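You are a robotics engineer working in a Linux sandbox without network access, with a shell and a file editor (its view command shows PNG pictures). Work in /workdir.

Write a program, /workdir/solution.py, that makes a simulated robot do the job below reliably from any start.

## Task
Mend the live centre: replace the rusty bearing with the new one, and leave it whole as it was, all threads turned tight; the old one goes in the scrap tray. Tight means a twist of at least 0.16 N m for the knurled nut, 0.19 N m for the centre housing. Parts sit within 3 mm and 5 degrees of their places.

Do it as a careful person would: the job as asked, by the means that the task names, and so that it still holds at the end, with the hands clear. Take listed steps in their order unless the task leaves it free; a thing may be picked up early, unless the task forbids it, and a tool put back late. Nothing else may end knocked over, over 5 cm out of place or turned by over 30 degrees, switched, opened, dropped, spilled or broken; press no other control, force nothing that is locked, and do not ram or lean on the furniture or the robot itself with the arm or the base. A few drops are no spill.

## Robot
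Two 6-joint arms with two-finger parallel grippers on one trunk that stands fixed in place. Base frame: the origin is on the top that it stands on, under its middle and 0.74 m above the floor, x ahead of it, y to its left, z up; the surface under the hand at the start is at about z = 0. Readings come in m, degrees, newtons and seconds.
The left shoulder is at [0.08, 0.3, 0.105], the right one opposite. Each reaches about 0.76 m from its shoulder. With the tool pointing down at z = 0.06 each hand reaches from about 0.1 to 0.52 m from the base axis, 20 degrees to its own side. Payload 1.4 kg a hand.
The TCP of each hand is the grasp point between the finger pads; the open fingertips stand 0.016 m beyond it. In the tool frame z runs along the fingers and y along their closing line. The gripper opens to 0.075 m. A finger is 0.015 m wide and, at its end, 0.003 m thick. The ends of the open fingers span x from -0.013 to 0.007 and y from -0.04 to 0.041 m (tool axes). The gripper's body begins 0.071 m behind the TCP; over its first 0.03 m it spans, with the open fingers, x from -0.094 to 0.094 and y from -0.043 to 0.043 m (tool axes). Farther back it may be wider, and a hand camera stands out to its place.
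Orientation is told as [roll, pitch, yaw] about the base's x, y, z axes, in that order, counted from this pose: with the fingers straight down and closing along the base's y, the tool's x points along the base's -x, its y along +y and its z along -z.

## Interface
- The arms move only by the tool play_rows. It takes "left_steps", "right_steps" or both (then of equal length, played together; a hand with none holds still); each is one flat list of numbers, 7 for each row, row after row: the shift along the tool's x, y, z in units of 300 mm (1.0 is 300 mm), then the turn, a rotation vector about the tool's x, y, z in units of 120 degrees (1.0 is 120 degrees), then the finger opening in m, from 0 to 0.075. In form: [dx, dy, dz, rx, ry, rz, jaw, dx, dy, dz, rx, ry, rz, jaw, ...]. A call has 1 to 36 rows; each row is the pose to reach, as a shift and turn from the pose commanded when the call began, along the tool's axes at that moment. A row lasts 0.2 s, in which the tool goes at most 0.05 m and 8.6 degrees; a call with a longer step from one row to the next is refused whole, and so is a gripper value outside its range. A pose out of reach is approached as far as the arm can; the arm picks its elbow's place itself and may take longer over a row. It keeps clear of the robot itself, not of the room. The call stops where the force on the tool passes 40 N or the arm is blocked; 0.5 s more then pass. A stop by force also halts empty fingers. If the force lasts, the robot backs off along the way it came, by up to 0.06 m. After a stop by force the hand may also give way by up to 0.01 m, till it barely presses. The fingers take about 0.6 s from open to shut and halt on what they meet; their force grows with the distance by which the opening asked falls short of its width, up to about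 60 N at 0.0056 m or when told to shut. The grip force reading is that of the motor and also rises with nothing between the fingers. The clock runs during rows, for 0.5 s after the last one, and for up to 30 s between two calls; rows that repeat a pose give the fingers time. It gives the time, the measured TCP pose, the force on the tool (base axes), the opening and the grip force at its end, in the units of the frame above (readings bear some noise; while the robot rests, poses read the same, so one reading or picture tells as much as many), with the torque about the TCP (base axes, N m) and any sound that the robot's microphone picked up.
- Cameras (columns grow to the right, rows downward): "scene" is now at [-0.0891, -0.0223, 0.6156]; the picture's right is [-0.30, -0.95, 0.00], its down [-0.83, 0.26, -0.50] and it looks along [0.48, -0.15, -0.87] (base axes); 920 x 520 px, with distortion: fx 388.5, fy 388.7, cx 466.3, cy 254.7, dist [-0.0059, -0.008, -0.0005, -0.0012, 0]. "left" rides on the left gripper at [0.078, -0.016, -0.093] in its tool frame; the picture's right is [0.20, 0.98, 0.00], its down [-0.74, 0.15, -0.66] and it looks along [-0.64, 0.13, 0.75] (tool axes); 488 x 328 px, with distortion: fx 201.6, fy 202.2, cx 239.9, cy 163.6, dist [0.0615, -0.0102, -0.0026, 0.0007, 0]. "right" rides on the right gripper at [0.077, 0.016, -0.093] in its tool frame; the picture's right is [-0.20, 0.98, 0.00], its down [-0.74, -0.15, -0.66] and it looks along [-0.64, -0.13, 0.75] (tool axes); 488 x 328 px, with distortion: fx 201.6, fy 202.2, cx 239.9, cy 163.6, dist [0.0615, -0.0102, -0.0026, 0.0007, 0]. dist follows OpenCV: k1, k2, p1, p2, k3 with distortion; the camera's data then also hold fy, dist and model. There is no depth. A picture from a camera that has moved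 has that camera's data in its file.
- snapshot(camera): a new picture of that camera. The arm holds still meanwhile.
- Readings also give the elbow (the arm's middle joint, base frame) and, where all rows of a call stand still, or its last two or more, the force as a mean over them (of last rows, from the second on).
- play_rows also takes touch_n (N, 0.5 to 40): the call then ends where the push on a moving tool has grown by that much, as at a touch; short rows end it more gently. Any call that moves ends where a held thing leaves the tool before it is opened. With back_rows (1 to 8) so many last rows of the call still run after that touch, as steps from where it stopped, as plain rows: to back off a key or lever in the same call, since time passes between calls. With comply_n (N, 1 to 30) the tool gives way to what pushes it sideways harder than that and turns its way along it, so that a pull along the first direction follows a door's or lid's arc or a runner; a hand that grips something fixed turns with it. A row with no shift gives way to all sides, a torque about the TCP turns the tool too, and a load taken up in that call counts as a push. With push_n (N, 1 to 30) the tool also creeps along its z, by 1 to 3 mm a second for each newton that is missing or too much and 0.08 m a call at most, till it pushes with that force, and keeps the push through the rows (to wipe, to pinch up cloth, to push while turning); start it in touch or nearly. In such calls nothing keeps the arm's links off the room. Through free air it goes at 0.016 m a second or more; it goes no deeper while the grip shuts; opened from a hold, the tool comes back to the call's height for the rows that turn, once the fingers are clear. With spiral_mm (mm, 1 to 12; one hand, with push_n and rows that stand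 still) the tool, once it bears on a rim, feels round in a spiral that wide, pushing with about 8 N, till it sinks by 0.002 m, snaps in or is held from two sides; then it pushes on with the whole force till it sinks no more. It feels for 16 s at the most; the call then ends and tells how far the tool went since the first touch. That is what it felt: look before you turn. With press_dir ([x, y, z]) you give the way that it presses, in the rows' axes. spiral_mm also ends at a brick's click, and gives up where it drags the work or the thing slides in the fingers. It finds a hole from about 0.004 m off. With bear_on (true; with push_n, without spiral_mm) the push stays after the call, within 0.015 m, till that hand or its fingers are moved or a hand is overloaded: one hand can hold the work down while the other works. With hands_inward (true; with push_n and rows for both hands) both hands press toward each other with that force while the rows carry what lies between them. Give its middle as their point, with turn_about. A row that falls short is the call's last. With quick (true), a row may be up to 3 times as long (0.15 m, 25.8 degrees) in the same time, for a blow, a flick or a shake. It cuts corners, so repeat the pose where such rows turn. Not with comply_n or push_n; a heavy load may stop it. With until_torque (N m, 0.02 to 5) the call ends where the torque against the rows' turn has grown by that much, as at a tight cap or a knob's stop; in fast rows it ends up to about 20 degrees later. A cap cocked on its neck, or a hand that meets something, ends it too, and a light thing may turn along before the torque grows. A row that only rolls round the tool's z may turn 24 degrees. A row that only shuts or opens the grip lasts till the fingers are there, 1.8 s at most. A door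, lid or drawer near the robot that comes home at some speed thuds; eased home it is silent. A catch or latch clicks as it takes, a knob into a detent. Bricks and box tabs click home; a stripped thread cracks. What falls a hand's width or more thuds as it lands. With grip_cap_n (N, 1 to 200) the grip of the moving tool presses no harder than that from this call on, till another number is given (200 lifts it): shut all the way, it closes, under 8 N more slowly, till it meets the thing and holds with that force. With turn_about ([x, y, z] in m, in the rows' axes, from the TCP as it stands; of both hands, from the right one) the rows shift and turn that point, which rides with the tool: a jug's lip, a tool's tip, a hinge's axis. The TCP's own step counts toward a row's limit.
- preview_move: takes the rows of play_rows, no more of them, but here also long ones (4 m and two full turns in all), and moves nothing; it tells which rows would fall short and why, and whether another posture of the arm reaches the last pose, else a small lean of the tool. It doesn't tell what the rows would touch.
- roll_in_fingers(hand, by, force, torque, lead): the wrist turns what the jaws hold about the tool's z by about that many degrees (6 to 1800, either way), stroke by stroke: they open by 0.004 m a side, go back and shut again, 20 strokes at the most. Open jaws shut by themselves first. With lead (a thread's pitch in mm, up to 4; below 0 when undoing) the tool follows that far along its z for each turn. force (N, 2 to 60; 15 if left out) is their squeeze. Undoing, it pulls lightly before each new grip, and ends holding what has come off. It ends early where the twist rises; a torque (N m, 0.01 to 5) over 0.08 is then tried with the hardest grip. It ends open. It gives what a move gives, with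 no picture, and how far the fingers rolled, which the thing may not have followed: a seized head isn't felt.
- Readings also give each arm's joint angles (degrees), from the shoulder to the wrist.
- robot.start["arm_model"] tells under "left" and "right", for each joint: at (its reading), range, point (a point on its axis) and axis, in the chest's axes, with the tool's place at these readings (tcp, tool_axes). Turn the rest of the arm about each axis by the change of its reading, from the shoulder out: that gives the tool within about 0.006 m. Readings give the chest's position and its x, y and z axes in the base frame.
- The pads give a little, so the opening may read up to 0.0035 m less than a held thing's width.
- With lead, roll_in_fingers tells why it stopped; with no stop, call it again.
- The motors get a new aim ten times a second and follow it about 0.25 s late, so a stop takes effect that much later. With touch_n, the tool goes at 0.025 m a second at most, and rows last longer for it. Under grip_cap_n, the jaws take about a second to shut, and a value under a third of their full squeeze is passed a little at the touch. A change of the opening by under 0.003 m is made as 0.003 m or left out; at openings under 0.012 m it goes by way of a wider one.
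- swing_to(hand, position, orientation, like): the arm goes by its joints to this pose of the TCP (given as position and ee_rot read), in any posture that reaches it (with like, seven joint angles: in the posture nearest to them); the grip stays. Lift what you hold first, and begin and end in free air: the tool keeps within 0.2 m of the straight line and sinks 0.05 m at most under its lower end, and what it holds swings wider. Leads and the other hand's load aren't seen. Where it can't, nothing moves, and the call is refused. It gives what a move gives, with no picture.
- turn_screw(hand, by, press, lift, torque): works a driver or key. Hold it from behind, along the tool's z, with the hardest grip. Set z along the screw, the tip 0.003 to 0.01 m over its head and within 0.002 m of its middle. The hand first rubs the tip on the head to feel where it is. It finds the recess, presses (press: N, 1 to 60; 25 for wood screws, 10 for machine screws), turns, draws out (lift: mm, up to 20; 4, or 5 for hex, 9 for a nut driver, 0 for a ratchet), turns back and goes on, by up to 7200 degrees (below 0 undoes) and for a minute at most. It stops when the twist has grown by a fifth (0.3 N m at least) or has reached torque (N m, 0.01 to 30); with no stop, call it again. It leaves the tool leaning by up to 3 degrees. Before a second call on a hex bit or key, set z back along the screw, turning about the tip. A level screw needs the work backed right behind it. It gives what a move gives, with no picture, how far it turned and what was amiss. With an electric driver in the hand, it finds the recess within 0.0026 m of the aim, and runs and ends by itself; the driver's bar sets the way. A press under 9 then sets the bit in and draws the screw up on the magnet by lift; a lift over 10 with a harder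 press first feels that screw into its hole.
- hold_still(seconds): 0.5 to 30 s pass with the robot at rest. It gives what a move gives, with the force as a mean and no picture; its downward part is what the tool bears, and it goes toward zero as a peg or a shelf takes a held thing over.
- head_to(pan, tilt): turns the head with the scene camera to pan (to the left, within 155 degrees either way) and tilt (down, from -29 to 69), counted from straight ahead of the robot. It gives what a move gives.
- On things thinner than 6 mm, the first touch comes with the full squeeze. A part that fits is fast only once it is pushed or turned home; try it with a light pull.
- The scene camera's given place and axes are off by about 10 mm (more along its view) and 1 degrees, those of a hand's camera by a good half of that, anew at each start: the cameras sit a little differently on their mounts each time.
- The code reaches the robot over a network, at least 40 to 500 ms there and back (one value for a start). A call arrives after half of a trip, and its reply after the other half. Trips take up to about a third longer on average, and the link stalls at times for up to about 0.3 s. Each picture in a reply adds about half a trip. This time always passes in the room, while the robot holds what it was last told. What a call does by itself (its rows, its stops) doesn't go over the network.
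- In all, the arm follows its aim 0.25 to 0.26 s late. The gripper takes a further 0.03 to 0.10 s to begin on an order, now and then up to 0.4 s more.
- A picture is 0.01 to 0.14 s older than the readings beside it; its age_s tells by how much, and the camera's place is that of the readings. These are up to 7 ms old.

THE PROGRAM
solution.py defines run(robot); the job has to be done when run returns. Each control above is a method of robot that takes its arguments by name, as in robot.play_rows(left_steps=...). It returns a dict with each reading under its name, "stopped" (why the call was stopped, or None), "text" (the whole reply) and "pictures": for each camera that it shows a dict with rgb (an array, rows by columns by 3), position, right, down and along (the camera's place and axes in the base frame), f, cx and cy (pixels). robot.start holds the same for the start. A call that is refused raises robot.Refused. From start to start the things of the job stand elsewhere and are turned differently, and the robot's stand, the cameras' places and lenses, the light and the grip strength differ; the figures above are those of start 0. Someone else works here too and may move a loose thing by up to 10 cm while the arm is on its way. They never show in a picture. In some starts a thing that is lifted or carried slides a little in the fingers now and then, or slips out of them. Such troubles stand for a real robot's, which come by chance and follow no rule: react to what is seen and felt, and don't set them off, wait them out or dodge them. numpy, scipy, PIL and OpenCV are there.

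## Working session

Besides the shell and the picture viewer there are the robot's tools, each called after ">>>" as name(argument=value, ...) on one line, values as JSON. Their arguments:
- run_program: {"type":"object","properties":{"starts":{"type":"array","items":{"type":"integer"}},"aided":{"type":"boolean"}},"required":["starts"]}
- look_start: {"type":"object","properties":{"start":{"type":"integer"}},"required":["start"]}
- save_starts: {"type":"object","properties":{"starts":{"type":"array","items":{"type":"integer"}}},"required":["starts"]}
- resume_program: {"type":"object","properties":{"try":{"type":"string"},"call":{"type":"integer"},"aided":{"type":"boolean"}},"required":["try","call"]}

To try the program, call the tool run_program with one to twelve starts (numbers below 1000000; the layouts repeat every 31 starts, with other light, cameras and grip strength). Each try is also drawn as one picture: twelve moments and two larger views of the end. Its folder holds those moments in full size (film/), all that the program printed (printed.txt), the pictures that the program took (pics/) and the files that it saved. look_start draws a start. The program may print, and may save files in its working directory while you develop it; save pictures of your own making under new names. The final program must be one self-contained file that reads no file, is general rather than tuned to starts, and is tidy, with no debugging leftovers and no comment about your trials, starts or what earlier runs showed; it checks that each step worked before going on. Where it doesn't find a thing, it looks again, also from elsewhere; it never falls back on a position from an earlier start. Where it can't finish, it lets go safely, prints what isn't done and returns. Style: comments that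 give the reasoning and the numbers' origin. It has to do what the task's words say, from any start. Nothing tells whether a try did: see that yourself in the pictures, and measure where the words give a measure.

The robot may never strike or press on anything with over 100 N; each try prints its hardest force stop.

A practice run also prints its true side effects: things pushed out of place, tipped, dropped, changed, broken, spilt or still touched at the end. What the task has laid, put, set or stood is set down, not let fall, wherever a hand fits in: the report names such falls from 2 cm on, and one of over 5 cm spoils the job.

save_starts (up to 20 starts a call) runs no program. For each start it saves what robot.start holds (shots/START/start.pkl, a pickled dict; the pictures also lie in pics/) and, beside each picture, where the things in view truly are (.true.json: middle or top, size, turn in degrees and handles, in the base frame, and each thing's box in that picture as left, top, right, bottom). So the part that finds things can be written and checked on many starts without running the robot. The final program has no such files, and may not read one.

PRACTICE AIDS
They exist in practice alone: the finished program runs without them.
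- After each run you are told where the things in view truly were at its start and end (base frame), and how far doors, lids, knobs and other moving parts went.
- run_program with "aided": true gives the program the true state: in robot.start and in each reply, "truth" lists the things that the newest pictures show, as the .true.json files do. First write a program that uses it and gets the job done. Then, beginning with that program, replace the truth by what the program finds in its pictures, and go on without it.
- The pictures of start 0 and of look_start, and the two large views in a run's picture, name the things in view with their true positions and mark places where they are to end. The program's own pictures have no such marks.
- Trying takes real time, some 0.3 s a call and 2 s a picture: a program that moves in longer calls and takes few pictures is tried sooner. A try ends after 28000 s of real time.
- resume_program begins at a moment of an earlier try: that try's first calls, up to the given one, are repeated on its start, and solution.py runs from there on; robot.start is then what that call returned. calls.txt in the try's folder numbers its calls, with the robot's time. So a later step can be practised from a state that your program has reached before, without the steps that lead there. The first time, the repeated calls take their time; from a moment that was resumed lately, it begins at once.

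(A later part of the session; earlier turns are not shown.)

View /tmp/a.png

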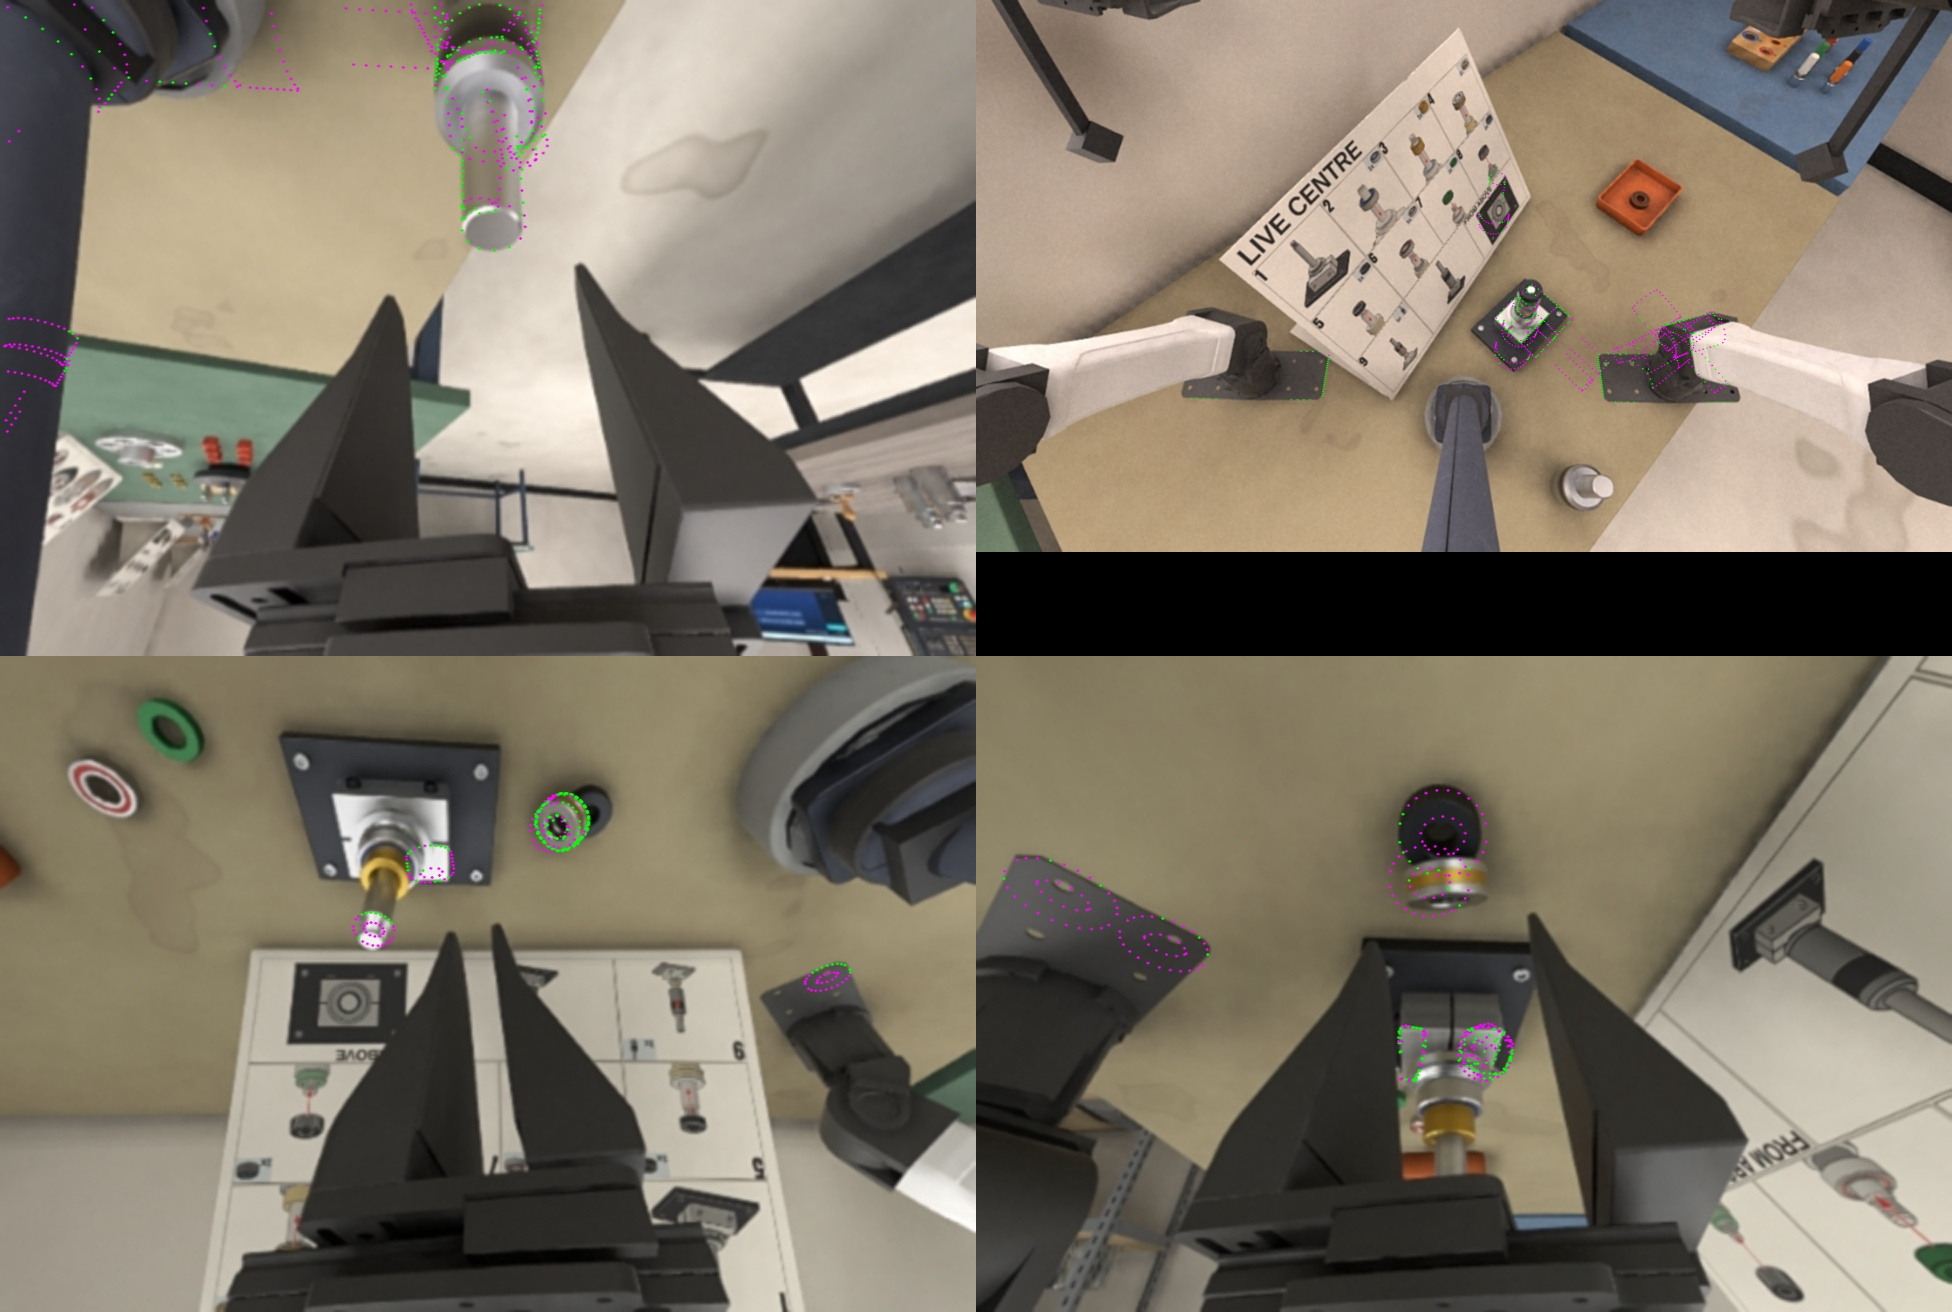

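```bash
cd /workdir; for s in 35 66 69; do echo == $s; awk '/=== new bearing: mount/{p=1} /plumb miss/{if(p)exit} p' runs/041_start$s/out.txt | sed 's/ Tz=[^ ]*//; s/play_ //' | cut -c1-260; done
```

```text
== 35
=== new bearing: mount
  stance yaw_rel -40 tilt -30 room 2
  stance yaw_rel -45 tilt -30 room 8
    #189 t=332.7 r n=17 p=[39.0, -161.0, 75.1] e=[-1.9, 34.4, 55.3] F=[1.0, 1.4, 1.2] o=0.0 g=0.0 ["right hand out of reach, approached as far as the arm can: row 15 (row 15: the arm would meet the robot's body; short by 0.02 m and 6.0 degrees)"]
PRINT New bearing: the arm would meet the robot's own body; trying again.
=== new bearing: mount
    #190 t=333.5 swing r n=0 p=[39.8, -160.1, 74.0] e=[-1.9, 34.1, 55.6] F=[0.3, 0.8, -0.8] o=0.0 g=0.0 
    #191 t=334.9 r n=3 p=[38.9, -161.2, 75.2] e=[-2.3, 34.5, 54.8] F=[0.7, 1.5, -0.5] o=0.0118 g=0.2 
    #192 t=335.9 head_ r n=0 p=[38.9, -161.2, 75.2] e=[-2.3, 34.5, 54.8] F=[0.6, 0.7, -0.8] o=0.0118 g=0.1 
    #193 snapshot scene
  feet [0.89: o0.89 c0.81 t1.00] [-0.0012, 0.0062, 0.011, -0.0162, -0.0083, -0.0012]
  stance yaw_rel -20 tilt -10 room 0
  stance yaw_rel 65 tilt -30 room 6
    #194 t=341.3 r n=16 p=[35.5, -169.9, 59.6] e=[-2.6, 30.9, 169.7] F=[0.9, 0.3, 1.2] o=0.0 g=0.0 
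    #195 snapshot right
  loose new bearing [1.00: o1.00 c1.00 t0.56] [0.0328, -0.1814, 0.0009, -0.0] off [ 3.54 -0.73  0.78] tint [-0.15 -1.15 -0.1 ]
    #196 t=343.1 r n=5 p=[37.8, -170.8, 39.3] e=[-2.3, 31.1, 170.4] F=[0.1, 0.8, 1.1] o=0.0 g=0.1 
    #197 t=344.5 r n=4 p=[41.8, -172.8, 33.9] e=[-2.9, 32.8, 170.5] F=[-0.9, 0.5, 6.4] o=0.0 g=0.1 
        T new bearing [0.033, -0.181, 0.006] tilt 0 z [0.0, 0.011]
  touch: over 2.4 depth 5 side [ 4.85 -0.72]
    #198 t=346.3 r n=6 p=[43.6, -134.3, 35.7] e=[-1.9, 33.6, 171.3] F=[0.1, -2.8, 1.1] o=0.0 g=0.0 
        T new bearing [0.035, -0.145, 0.006] tilt 0 z [0.0, 0.011]
    #199 t=347.5 r n=3 p=[44.4, -135.8, 65.0] e=[-2.4, 33.6, 171.0] F=[1.2, -0.9, -1.1] o=0.0 g=0.1 
=== new bearing: mount
  stance yaw_rel -55 tilt -10 room 16
    #200 t=352.7 r n=18 p=[43.4, -142.4, 48.0] e=[-1.8, 8.7, 45.4] F=[1.1, 1.6, -0.2] o=0.0533 g=0.1 
    #201 snapshot right
  loose new bearing [0.86: o1.00 c1.00 t0.43] [0.0367, -0.146, 0.0003, 0.0] off [ 3.87 -4.66 -0.64] tint [-0.31 -1.23 -0.09]
    #202 t=354.5 r n=5 p=[46.2, -144.4, 26.4] e=[-1.8, 8.8, 45.5] F=[-0.7, 0.1, 2.0] o=0.0533 g=0.0 
    #203 t=355.9 r n=4 p=[45.8, -146.1, 19.2] e=[-1.8, 9.2, 45.4] F=[0.0, 0.6, 12.2] o=0.0533 g=0.1 
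  touch: over 2.2 depth 5 side [-1.27 -1.69]
    #204 t=357.9 r n=3 p=[46.7, -148.4, 19.4] e=[-2.3, 9.5, 45.7] F=[0.6, 0.6, 5.0] o=0.034 g=34.7 
        T new bearing [0.037, -0.147, 0.006] tilt 0 z [0.0, 0.011]
    #205 snapshot right
  held new bearing [0.65: o1.00 c1.00 t0.33] [-0.0002, -0.0001, -0.0001, 0.0001, 0.0013, -0.0] tint [-0.65 -1.26 -0.08]
  taken [-4.62 -0.11 18.65]
    #206 t=359.4 r n=3 p=[48.0, -150.3, 49.8] e=[-2.0, 9.5, 45.7] F=[0.5, -0.9, -1.4] o=0.034 g=35.3 
        T new bearing [0.038, -0.147, 0.035] tilt 0 z [0.03, 0.041]
=== new bearing: mount
  stance yaw_rel -50 tilt -10 room 16
    #207 t=362.0 r n=8 p=[209.8, -163.5, 157.9] e=[-1.5, 5.3, -6.0] F=[-1.4, -2.3, -3.5] o=0.034 g=35.3 
        T new bearing [0.208, -0.159, 0.146] tilt 5 z [0.139, 0.154]
    #208 t=363.2 r n=3 p=[214.6, -158.9, 152.3] e=[-1.1, 5.4, -5.8] F=[0.5, 0.1, 0.1] o=0.034 g=35.5 
        T new bearing [0.212, -0.155, 0.141] tilt 5 z [0.133, 0.148]
    #209 snapshot right
  fixture [1.00: o1.00 c1.00 t0.97]  [-0.52  0.59  0.29 -1.46 -3.06 -0.03 -2.15 -3.8   2.4  -0.22 -0.73] shift [0.33 1.35 0.11 0.08 0.15]
  held new bearing [0.68: o0.97 c1.00 t0.34] [-0.0, 0.0, 0.0004, -0.0006, -0.0017, -0.0] tint [-0.96 -1.21 -0.1 ]
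  grasp [-4.51 -0.08 18.27] level at -10.5
  held est-true mm [2.21 0.4  0.09] tilt est 4.9 true 5
== 66
=== new bearing: mount
  stance yaw_rel -40 tilt -30 room 1
  stance yaw_rel -45 tilt -30 room 8
    #192 t=358.3 r n=18 p=[33.7, -159.4, 69.4] e=[-2.6, 30.9, 55.3] F=[0.8, 2.7, -0.3] o=0.0 g=0.1 ["right hand out of reach, approached as far as the arm can: row 16 (row 16: the arm would meet the robot's body; short by 0.02 m and 2.0 degrees)"]
PRINT New bearing: the arm would meet the robot's own body; trying again.
=== new bearing: mount
    #193 t=359.2 swing r n=0 p=[34.3, -158.2, 68.2] e=[-2.2, 30.5, 55.9] F=[0.4, 0.0, -0.6] o=0.0 g=0.1 
    #194 t=360.7 r n=3 p=[33.0, -160.0, 69.8] e=[-2.8, 31.1, 55.0] F=[0.2, 2.0, -0.6] o=0.012 g=0.0 
    #195 t=361.9 head_ r n=0 p=[32.9, -160.1, 69.8] e=[-2.8, 31.1, 55.0] F=[0.8, 2.3, -0.3] o=0.012 g=0.0 
    #196 snapshot scene
  feet [0.96: o0.96 c0.78 t1.00] [0.0028, -0.0028, -0.0049, -0.0005, 0.0179, 0.0036]
  stance yaw_rel 0 tilt 10 room 31
    #197 t=365.4 r n=11 p=[270.8, -249.9, 406.5] e=[-1.8, -64.4, 14.1] F=[-0.7, 1.6, -1.1] o=0.012 g=0.0 
    #198 t=368.2 l n=10 p=[178.7, -68.1, 171.5] e=[-1.3, -10.5, -71.7] F=[-0.8, 3.1, -1.6] o=0.04 g=0.0 
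    #199 snapshot left
  fixture [1.00: o1.00 c0.99 t0.76]  [-0.28  0.89  0.62  2.91 -2.14 -4.55 12.75 -1.08  1.28 -0.04 -0.92] shift [ 5.83 12.3  -4.03  4.46 -3.71]
  stance yaw_rel 30 tilt 40 room 0
  stance yaw_rel 110 tilt -22 room -2
    #200 t=372.9 l n=13 p=[13.0, -189.1, 63.1] e=[-5.3, 25.1, 9.9] F=[1.9, -4.2, -0.2] o=0.0 g=45.9 
    #201 snapshot left
  loose new bearing [0.86: o1.00 c1.00 t0.43] [0.0283, -0.1805, 0.0022, 0.0] off [-0.83  0.29  1.99] tint [-0.39 -1.2  -0.1 ]
    #202 t=374.7 l n=3 p=[12.2, -190.1, 50.9] e=[-5.9, 25.2, 9.8] F=[1.1, -4.6, 0.9] o=0.0 g=45.9 
    #203 t=375.6 l n=4 p=[12.1, -190.3, 51.0] e=[-6.0, 25.3, 9.8] F=[1.5, -4.1, 1.4] o=0.0 g=46.3 ["left hand out of reach, approached as far as the arm can: row 1 (row 1: the arm would meet the robot's body; short by 0.026 m and 2.0 degrees)"]
PRINT New bearing: the arm would meet the robot's own body; trying again.
=== new bearing: mount
   REFUSED swing_to it found no way there; nothing moved
    #204 t=377.3 l n=3 p=[10.0, -185.9, 51.8] e=[-6.1, 25.6, 9.8] F=[2.0, -4.3, 1.6] o=0.0118 g=0.1 
        T new bearing [0.028, -0.174, 0.006] tilt 0 z [0.0, 0.011]
    #205 t=378.2 swing l n=0 p=[10.2, -185.4, 50.6] e=[-5.9, 25.7, 9.8] F=[-0.4, 0.6, 0.0] o=0.0118 g=0.1 ["stopped (left hand): the arm was blocked (hand on the robot's body); the commanded pose is now the measured one"]
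    #206 t=379.8 l n=4 p=[8.8, -183.6, 67.4] e=[-5.2, 25.6, 10.0] F=[0.9, 0.7, -2.5] o=0.012 g=0.0 
    #207 t=381.0 head_ r n=0 p=[270.9, -249.5, 407.8] e=[-1.9, -64.7, 14.5] F=[0.1, -0.1, 0.4] o=0.012 g=0.0 
    #208 snapshot scene
  feet [1.00: o1.00 c0.88 t1.00] [0.0049, -0.0015, -0.0008, -0.0006, 0.0132, 0.0054]
  watch [0.89: o0.89 c0.68 t0.84] [0.2297, -0.4671, -0.0017, 0.0]
  stance yaw_rel -20 tilt -10 room 0
  stance yaw_rel -70 tilt -30 room 6
    #209 t=386.0 l n=16 p=[270.5, 239.3, 418.9] e=[8.1, -67.9, -26.4] F=[0.1, 2.7, -2.4] o=0.012 g=0.0 
    #210 t=389.5 r n=13 p=[24.5, -182.9, 55.2] e=[-0.8, 31.4, 35.7] F=[0.8, 0.3, 1.4] o=0.0 g=10.1 
    #211 snapshot right
  loose new bearing [0.00: o0.27 c0.27 t0.00] [0.0259, -0.1771, -0.0001, 0.0] off [-2.39  3.44 -2.29] 
  spy new bearing [0.14: o0.14 c0.15 t0.15] [0.0737, -0.2172, 0.0, -0.0] tint [-0.63 -0.26 -0.06]
  rummage new bearing [0.33: o0.33 c0.45 t0.26] [0.0366, -0.1961, 0.0004, 1.4982, 0.0175] lean 86
=== new bearing: mount
PRINT Looking for the new bearing.
    #212 snapshot right
  spy new bearing [0.16: o0.16 c0.16 t0.16] [0.0358, -0.2175, -0.0, 0.0] tint [-0.54 -0.27 -0.07]
  rummage new bearing [0.18: o0.22 c0.34 t0.09] [0.1744, -0.3524, 0.0014, -0.5981, -1.0903] lean 71
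    #213 t=394.4 r n=12 p=[270.0, -252.4, 398.5] e=[-1.6, -62.4, 13.0] F=[-0.5, 0.5, -1.0] o=0.0 g=10.8 
    #214 t=395.6 head_ r n=0 p=[270.4, -252.1, 399.3] e=[-1.8, -62.6, 13.5] F=[-1.0, 0.9, 0.0] o=0.0 g=10.0 
    #215 snapshot scene
  feet [1.00: o1.00 c0.88 t1.00] [0.0024, -0.0028, -0.0049, -0.0003, 0.0183, 0.003]
  spy new bearing [0.16: o0.16 c0.12 t0.62] [0.589, -0.6468, -0.0006, -0.0] tint [-0.62 -0.67 -0.05]
  rummage new bearing [0.34: o0.34 c0.38 t0.80] [0.5586, -0.6701, 0.0078, 0.1563, 0.1496] lean 12
  stance yaw_rel -25 tilt 0 room 22
    #216 t=399.6 r n=9 p=[59.8, -215.2, 157.0] e=[3.7, -12.8, 64.0] F=[0.8, 0.1, 1.1] o=0.0 g=10.8 
    #217 snapshot right
  spy new bearing [0.19: o0.19 c0.19 t0.23] [0.1531, -0.1466, -0.0001, 0.0] tint [-0.62 -0.34 -0.08]
  rummage new bearing [0.76: o0.76 c0.84 t0.95] [0.0282, -0.1714, -0.0099, 1.0239, -0.1759] lean 60
=== new bearing: mount
  stance yaw_rel -30 tilt -15 room 6
    #218 t=403.4 r n=7 p=[24.8, -168.7, 69.2] e=[-0.2, 15.6, 73.3] F=[0.7, 0.4, 1.0] o=0.053 g=0.1 
    #219 snapshot right
  loose new bearing [1.00: o1.00 c1.00 t0.69] [0.0273, -0.1765, 0.0007, 0.0] off [-0.94 -5.07  0.66] tint [-0.22 -1.1  -0.11]
=== new bearing: mount
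  stance yaw_rel -25 tilt -10 room 2
  stance yaw_rel -60 tilt -22 room 10
    #220 t=408.1 r n=9 p=[20.9, -166.7, 70.2] e=[-1.3, 25.4, 46.2] F=[0.0, 1.9, 0.7] o=0.0 g=10.5 ["right hand out of reach, approached as far as the arm can: row 7 (row 7: the arm would meet the robot's body; short by 0.013 m and 1.0 degrees)"]
PRINT New bearing: the arm would meet the robot's own body; trying again.
=== new bearing: mount
    #221 t=409.1 swing r n=0 p=[21.0, -164.5, 68.7] e=[-0.9, 24.9, 46.4] F=[0.4, 1.4, -0.4] o=0.0 g=10.1 
    #222 t=410.6 r n=3 p=[20.9, -168.1, 70.3] e=[-2.5, 25.5, 45.5] F=[0.9, -4.2, -0.8] o=0.012 g=0.1 
    #223 t=411.7 head_ r n=0 p=[20.9, -168.0, 70.3] e=[-2.5, 25.5, 45.5] F=[-0.1, -2.0, -1.3] o=0.012 g=0.0 
    #224 snapshot scene
  feet [0.89: o0.89 c0.75 t1.00] [0.0041, 0.0021, 0.012, -0.0011, 0.0082, 0.0072]
  stance yaw_rel -25 tilt -10 room -1
  stance yaw_rel -70 tilt -30 room 4
    #225 t=414.4 r n=5 p=[37.8, -177.4, 54.3] e=[-2.2, 29.4, 35.7] F=[-0.5, 0.8, 0.6] o=0.0 g=11.9 
    #226 snapshot right
  loose new bearing [1.00: o1.00 c1.00 t0.60] [0.0276, -0.1772, 0.0003, 0.0] off [ 0.35 -0.72 -0.38] tint [-0.29 -1.11 -0.11]
    #227 t=416.4 r n=5 p=[37.7, -178.0, 33.5] e=[-1.9, 29.4, 35.5] F=[-1.5, 0.3, 1.2] o=0.0 g=11.1 
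    #228 t=417.5 r n=4 p=[37.4, -178.2, 27.9] e=[-2.2, 29.2, 35.2] F=[-0.6, -0.2, 1.8] o=0.0 g=11.4 ["right hand out of reach, approached as far as the arm can: row 2 (row 2: the arm would meet the robot's body; short by 0.005 m and 0.0 degrees)"]
  touch: over 2.6 depth 5 side [-0.53 -0.4 ]
    #229 t=418.4 swing r n=0 p=[37.1, -178.2, 28.1] e=[-2.1, 29.2, 35.3] F=[-1.0, 0.3, 1.4] o=0.0 g=11.4 
    #230 t=420.3 r n=6 p=[36.1, -139.5, 28.4] e=[-2.7, 29.5, 34.9] F=[0.8, -3.1, 0.0] o=0.0 g=10.9 
        T new bearing [0.028, -0.139, 0.006] tilt 0 z [0.0, 0.011]
    #231 t=421.7 r n=3 p=[37.3, -140.1, 57.9] e=[-2.1, 29.7, 35.2] F=[-0.7, 0.6, -1.9] o=0.0 g=11.1 
=== new bearing: mount
  stance yaw_rel -60 tilt -10 room 10
    #232 t=424.2 r n=6 p=[38.8, -135.7, 46.0] e=[-1.9, 8.9, 41.5] F=[1.6, 2.9, 0.9] o=0.053 g=0.1 
    #233 snapshot right
  loose new bearing [1.00: o1.00 c1.00 t0.53] [0.0284, -0.1405, 0.0002, -0.0] off [ 0.79 -3.36 -0.13] tint [-0.38 -1.18 -0.11]
    #234 t=426.3 r n=5 p=[41.6, -138.5, 24.8] e=[-1.9, 8.7, 41.7] F=[-1.3, 0.8, 1.3] o=0.053 g=0.2 
    #235 t=427.8 r n=4 p=[39.8, -139.2, 18.9] e=[-2.2, 9.0, 41.5] F=[3.7, 0.7, 13.2] o=0.053 g=0.4 
  touch: over 2.6 depth 5 side [ 1.01 -0.03]
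    #236 t=429.7 r n=3 p=[41.1, -140.0, 19.5] e=[-1.9, 9.2, 41.3] F=[-0.3, 2.1, 0.6] o=0.0338 g=35.6 
    #237 snapshot right
  held new bearing [0.68: o1.00 c1.00 t0.34] [0.0001, -0.0001, -0.0002, -0.0, 0.0014, 0.0] tint [-0.66 -1.27 -0.09]
  taken [-1.74 -0.09 19.32]
    #238 t=431.3 r n=3 p=[41.5, -142.1, 48.4] e=[-2.0, 9.3, 41.3] F=[-0.4, 0.6, -2.0] o=0.0338 g=35.5 
        T new bearing [0.029, -0.141, 0.034] tilt 0 z [0.028, 0.04]
=== new bearing: mount
  stance yaw_rel 45 tilt -10 room 16
    #239 t=433.9 r n=9 p=[223.2, -157.7, 161.8] e=[-4.1, 5.5, 87.3] F=[-1.5, 1.2, 0.8] o=0.0338 g=35.7 
        T new bearing [0.215, -0.154, 0.146] tilt 7 z [0.139, 0.154]
    #240 t=435.3 r n=3 p=[220.3, -160.3, 156.0] e=[-2.4, 8.2, 88.8] F=[0.4, 0.2, 0.6] o=0.0338 g=35.7 
        T new bearing [0.213, -0.157, 0.14] tilt 5 z [0.133, 0.147]
    #241 snapshot right
  fixture [1.00: o1.00 c1.00 t0.99]  [-0.47  0.69  0.1  -1.75 -3.12 -0.23 -3.91 -5.4   2.51 -0.2  -0.65] shift [ 0.24  1.41 -0.46 -0.06  0.42]
  held new bearing [1.00: o1.00 c1.00 t0.53] [0.0, -0.0001, 0.0001, -0.0003, -0.0006, -0.0] tint [-0.78 -1.16 -0.11]
  grasp [-1.75 -0.14 19.18] level at -10.2
  held est-true mm [0.85 1.   0.04] tilt est 4.8 true 5
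== 69
=== new bearing: mount
  stance yaw_rel -85 tilt 0 room 1
  stance yaw_rel -90 tilt -30 room 16
    #182 t=326.7 r n=11 p=[144.3, -196.1, 46.0] e=[1.4, 27.4, -41.5] F=[1.0, -1.7, -0.1] o=0.0 g=0.0 
    #183 snapshot right
  loose new bearing [1.00: o1.00 c1.00 t0.74] [0.1414, -0.1992, 0.0012, 0.0] off [-3.23 -0.03  0.95] tint [-0.45 -1.03 -0.13]
    #184 t=328.1 r n=3 p=[141.0, -195.8, 27.1] e=[1.8, 27.7, -41.6] F=[-1.0, 0.3, 1.0] o=0.0 g=0.1 
    #185 t=329.3 r n=3 p=[141.4, -196.0, 27.1] e=[2.2, 27.9, -41.0] F=[-1.7, 0.7, 0.1] o=0.0 g=0.0 
    #186 t=330.7 r n=4 p=[139.6, -196.9, 21.7] e=[1.7, 28.8, -41.6] F=[2.2, -1.4, 9.1] o=0.0 g=0.1 
  touch: over 2.9 depth 5 side [-2.82  0.42]
    #187 t=332.7 r n=6 p=[138.4, -239.8, 20.5] e=[1.6, 29.0, -42.0] F=[-1.7, 1.0, 0.2] o=0.0 g=0.1 
        T new bearing [0.142, -0.234, 0.006] tilt 0 z [0.0, 0.011]
    #188 t=334.0 r n=3 p=[140.4, -239.9, 50.4] e=[1.1, 28.4, -42.5] F=[-0.2, 0.1, -2.4] o=0.0 g=0.1 
=== new bearing: mount
  stance yaw_rel -40 tilt -10 room 10
    #189 t=337.1 r n=10 p=[143.2, -230.7, 42.3] e=[1.8, 6.1, -4.9] F=[1.6, -0.2, 1.5] o=0.0533 g=0.1 
    #190 snapshot right
  loose new bearing [1.00: o1.00 c1.00 t0.63] [0.1411, -0.2368, 0.0007, -0.0] off [-0.22  2.42 -0.57] tint [-0.6  -1.1  -0.11]
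    #191 t=338.9 r n=5 p=[142.4, -227.8, 20.1] e=[1.8, 6.6, -5.4] F=[-0.4, -1.2, 1.6] o=0.0533 g=0.0 
    #192 t=340.3 r n=4 p=[142.6, -228.0, 15.6] e=[1.6, 6.9, -5.6] F=[2.3, -1.8, 15.4] o=0.0533 g=0.0 
  touch: over 2.9 depth 5 side [ 0.57 -0.84]
    #193 t=342.1 r n=3 p=[142.7, -230.6, 16.5] e=[1.9, 6.9, -5.5] F=[2.0, 1.5, 3.2] o=0.0331 g=33.3 
        T new bearing [0.142, -0.238, 0.006] tilt 1 z [0.0, 0.011]
    #194 snapshot right
  held new bearing [0.75: o1.00 c1.00 t0.37] [0.001, -0.0001, -0.0001, 0.0005, 0.0012, 0.0] tint [-1.03 -1.18 -0.11]
  taken [-2.7  -0.07 19.88]
    #195 t=343.6 r n=3 p=[144.4, -230.6, 46.9] e=[2.2, 6.6, -5.5] F=[-0.7, 1.2, -2.9] o=0.0331 g=33.2 
        T new bearing [0.144, -0.237, 0.035] tilt 1 z [0.03, 0.041]
=== new bearing: mount
  stance yaw_rel 0 tilt -10 room 16
    #196 t=346.1 r n=8 p=[211.2, -141.6, 158.8] e=[0.5, 2.6, 41.1] F=[-1.0, -1.4, -2.1] o=0.0331 g=33.3 
        T new bearing [0.215, -0.153, 0.148] tilt 4 z [0.141, 0.154]
    #197 t=347.3 r n=3 p=[208.3, -144.0, 152.1] e=[0.4, 3.3, 41.0] F=[3.4, 1.9, 1.0] o=0.0331 g=33.3 
        T new bearing [0.212, -0.156, 0.141] tilt 3 z [0.134, 0.147]
    #198 snapshot right
  fixture [1.00: o1.00 c1.00 t0.98]  [ 0.08  0.91  0.33  2.85 -0.22 -2.58 16.26 -1.14  2.34 -0.26 -0.71] shift [ 0.94  1.29 -0.55  0.14  0.39]
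  held new bearing [0.97: o0.97 c1.00 t0.52] [0.0002, -0.0001, -0.0002, 0.0001, 0.004, -0.0] tint [-0.69 -1.15 -0.11]
  grasp [-2.93 -0.16 20.08] level at -10.0
  held est-true mm [ 3.12  1.2  -0.71] tilt est 2.8 true 3
```

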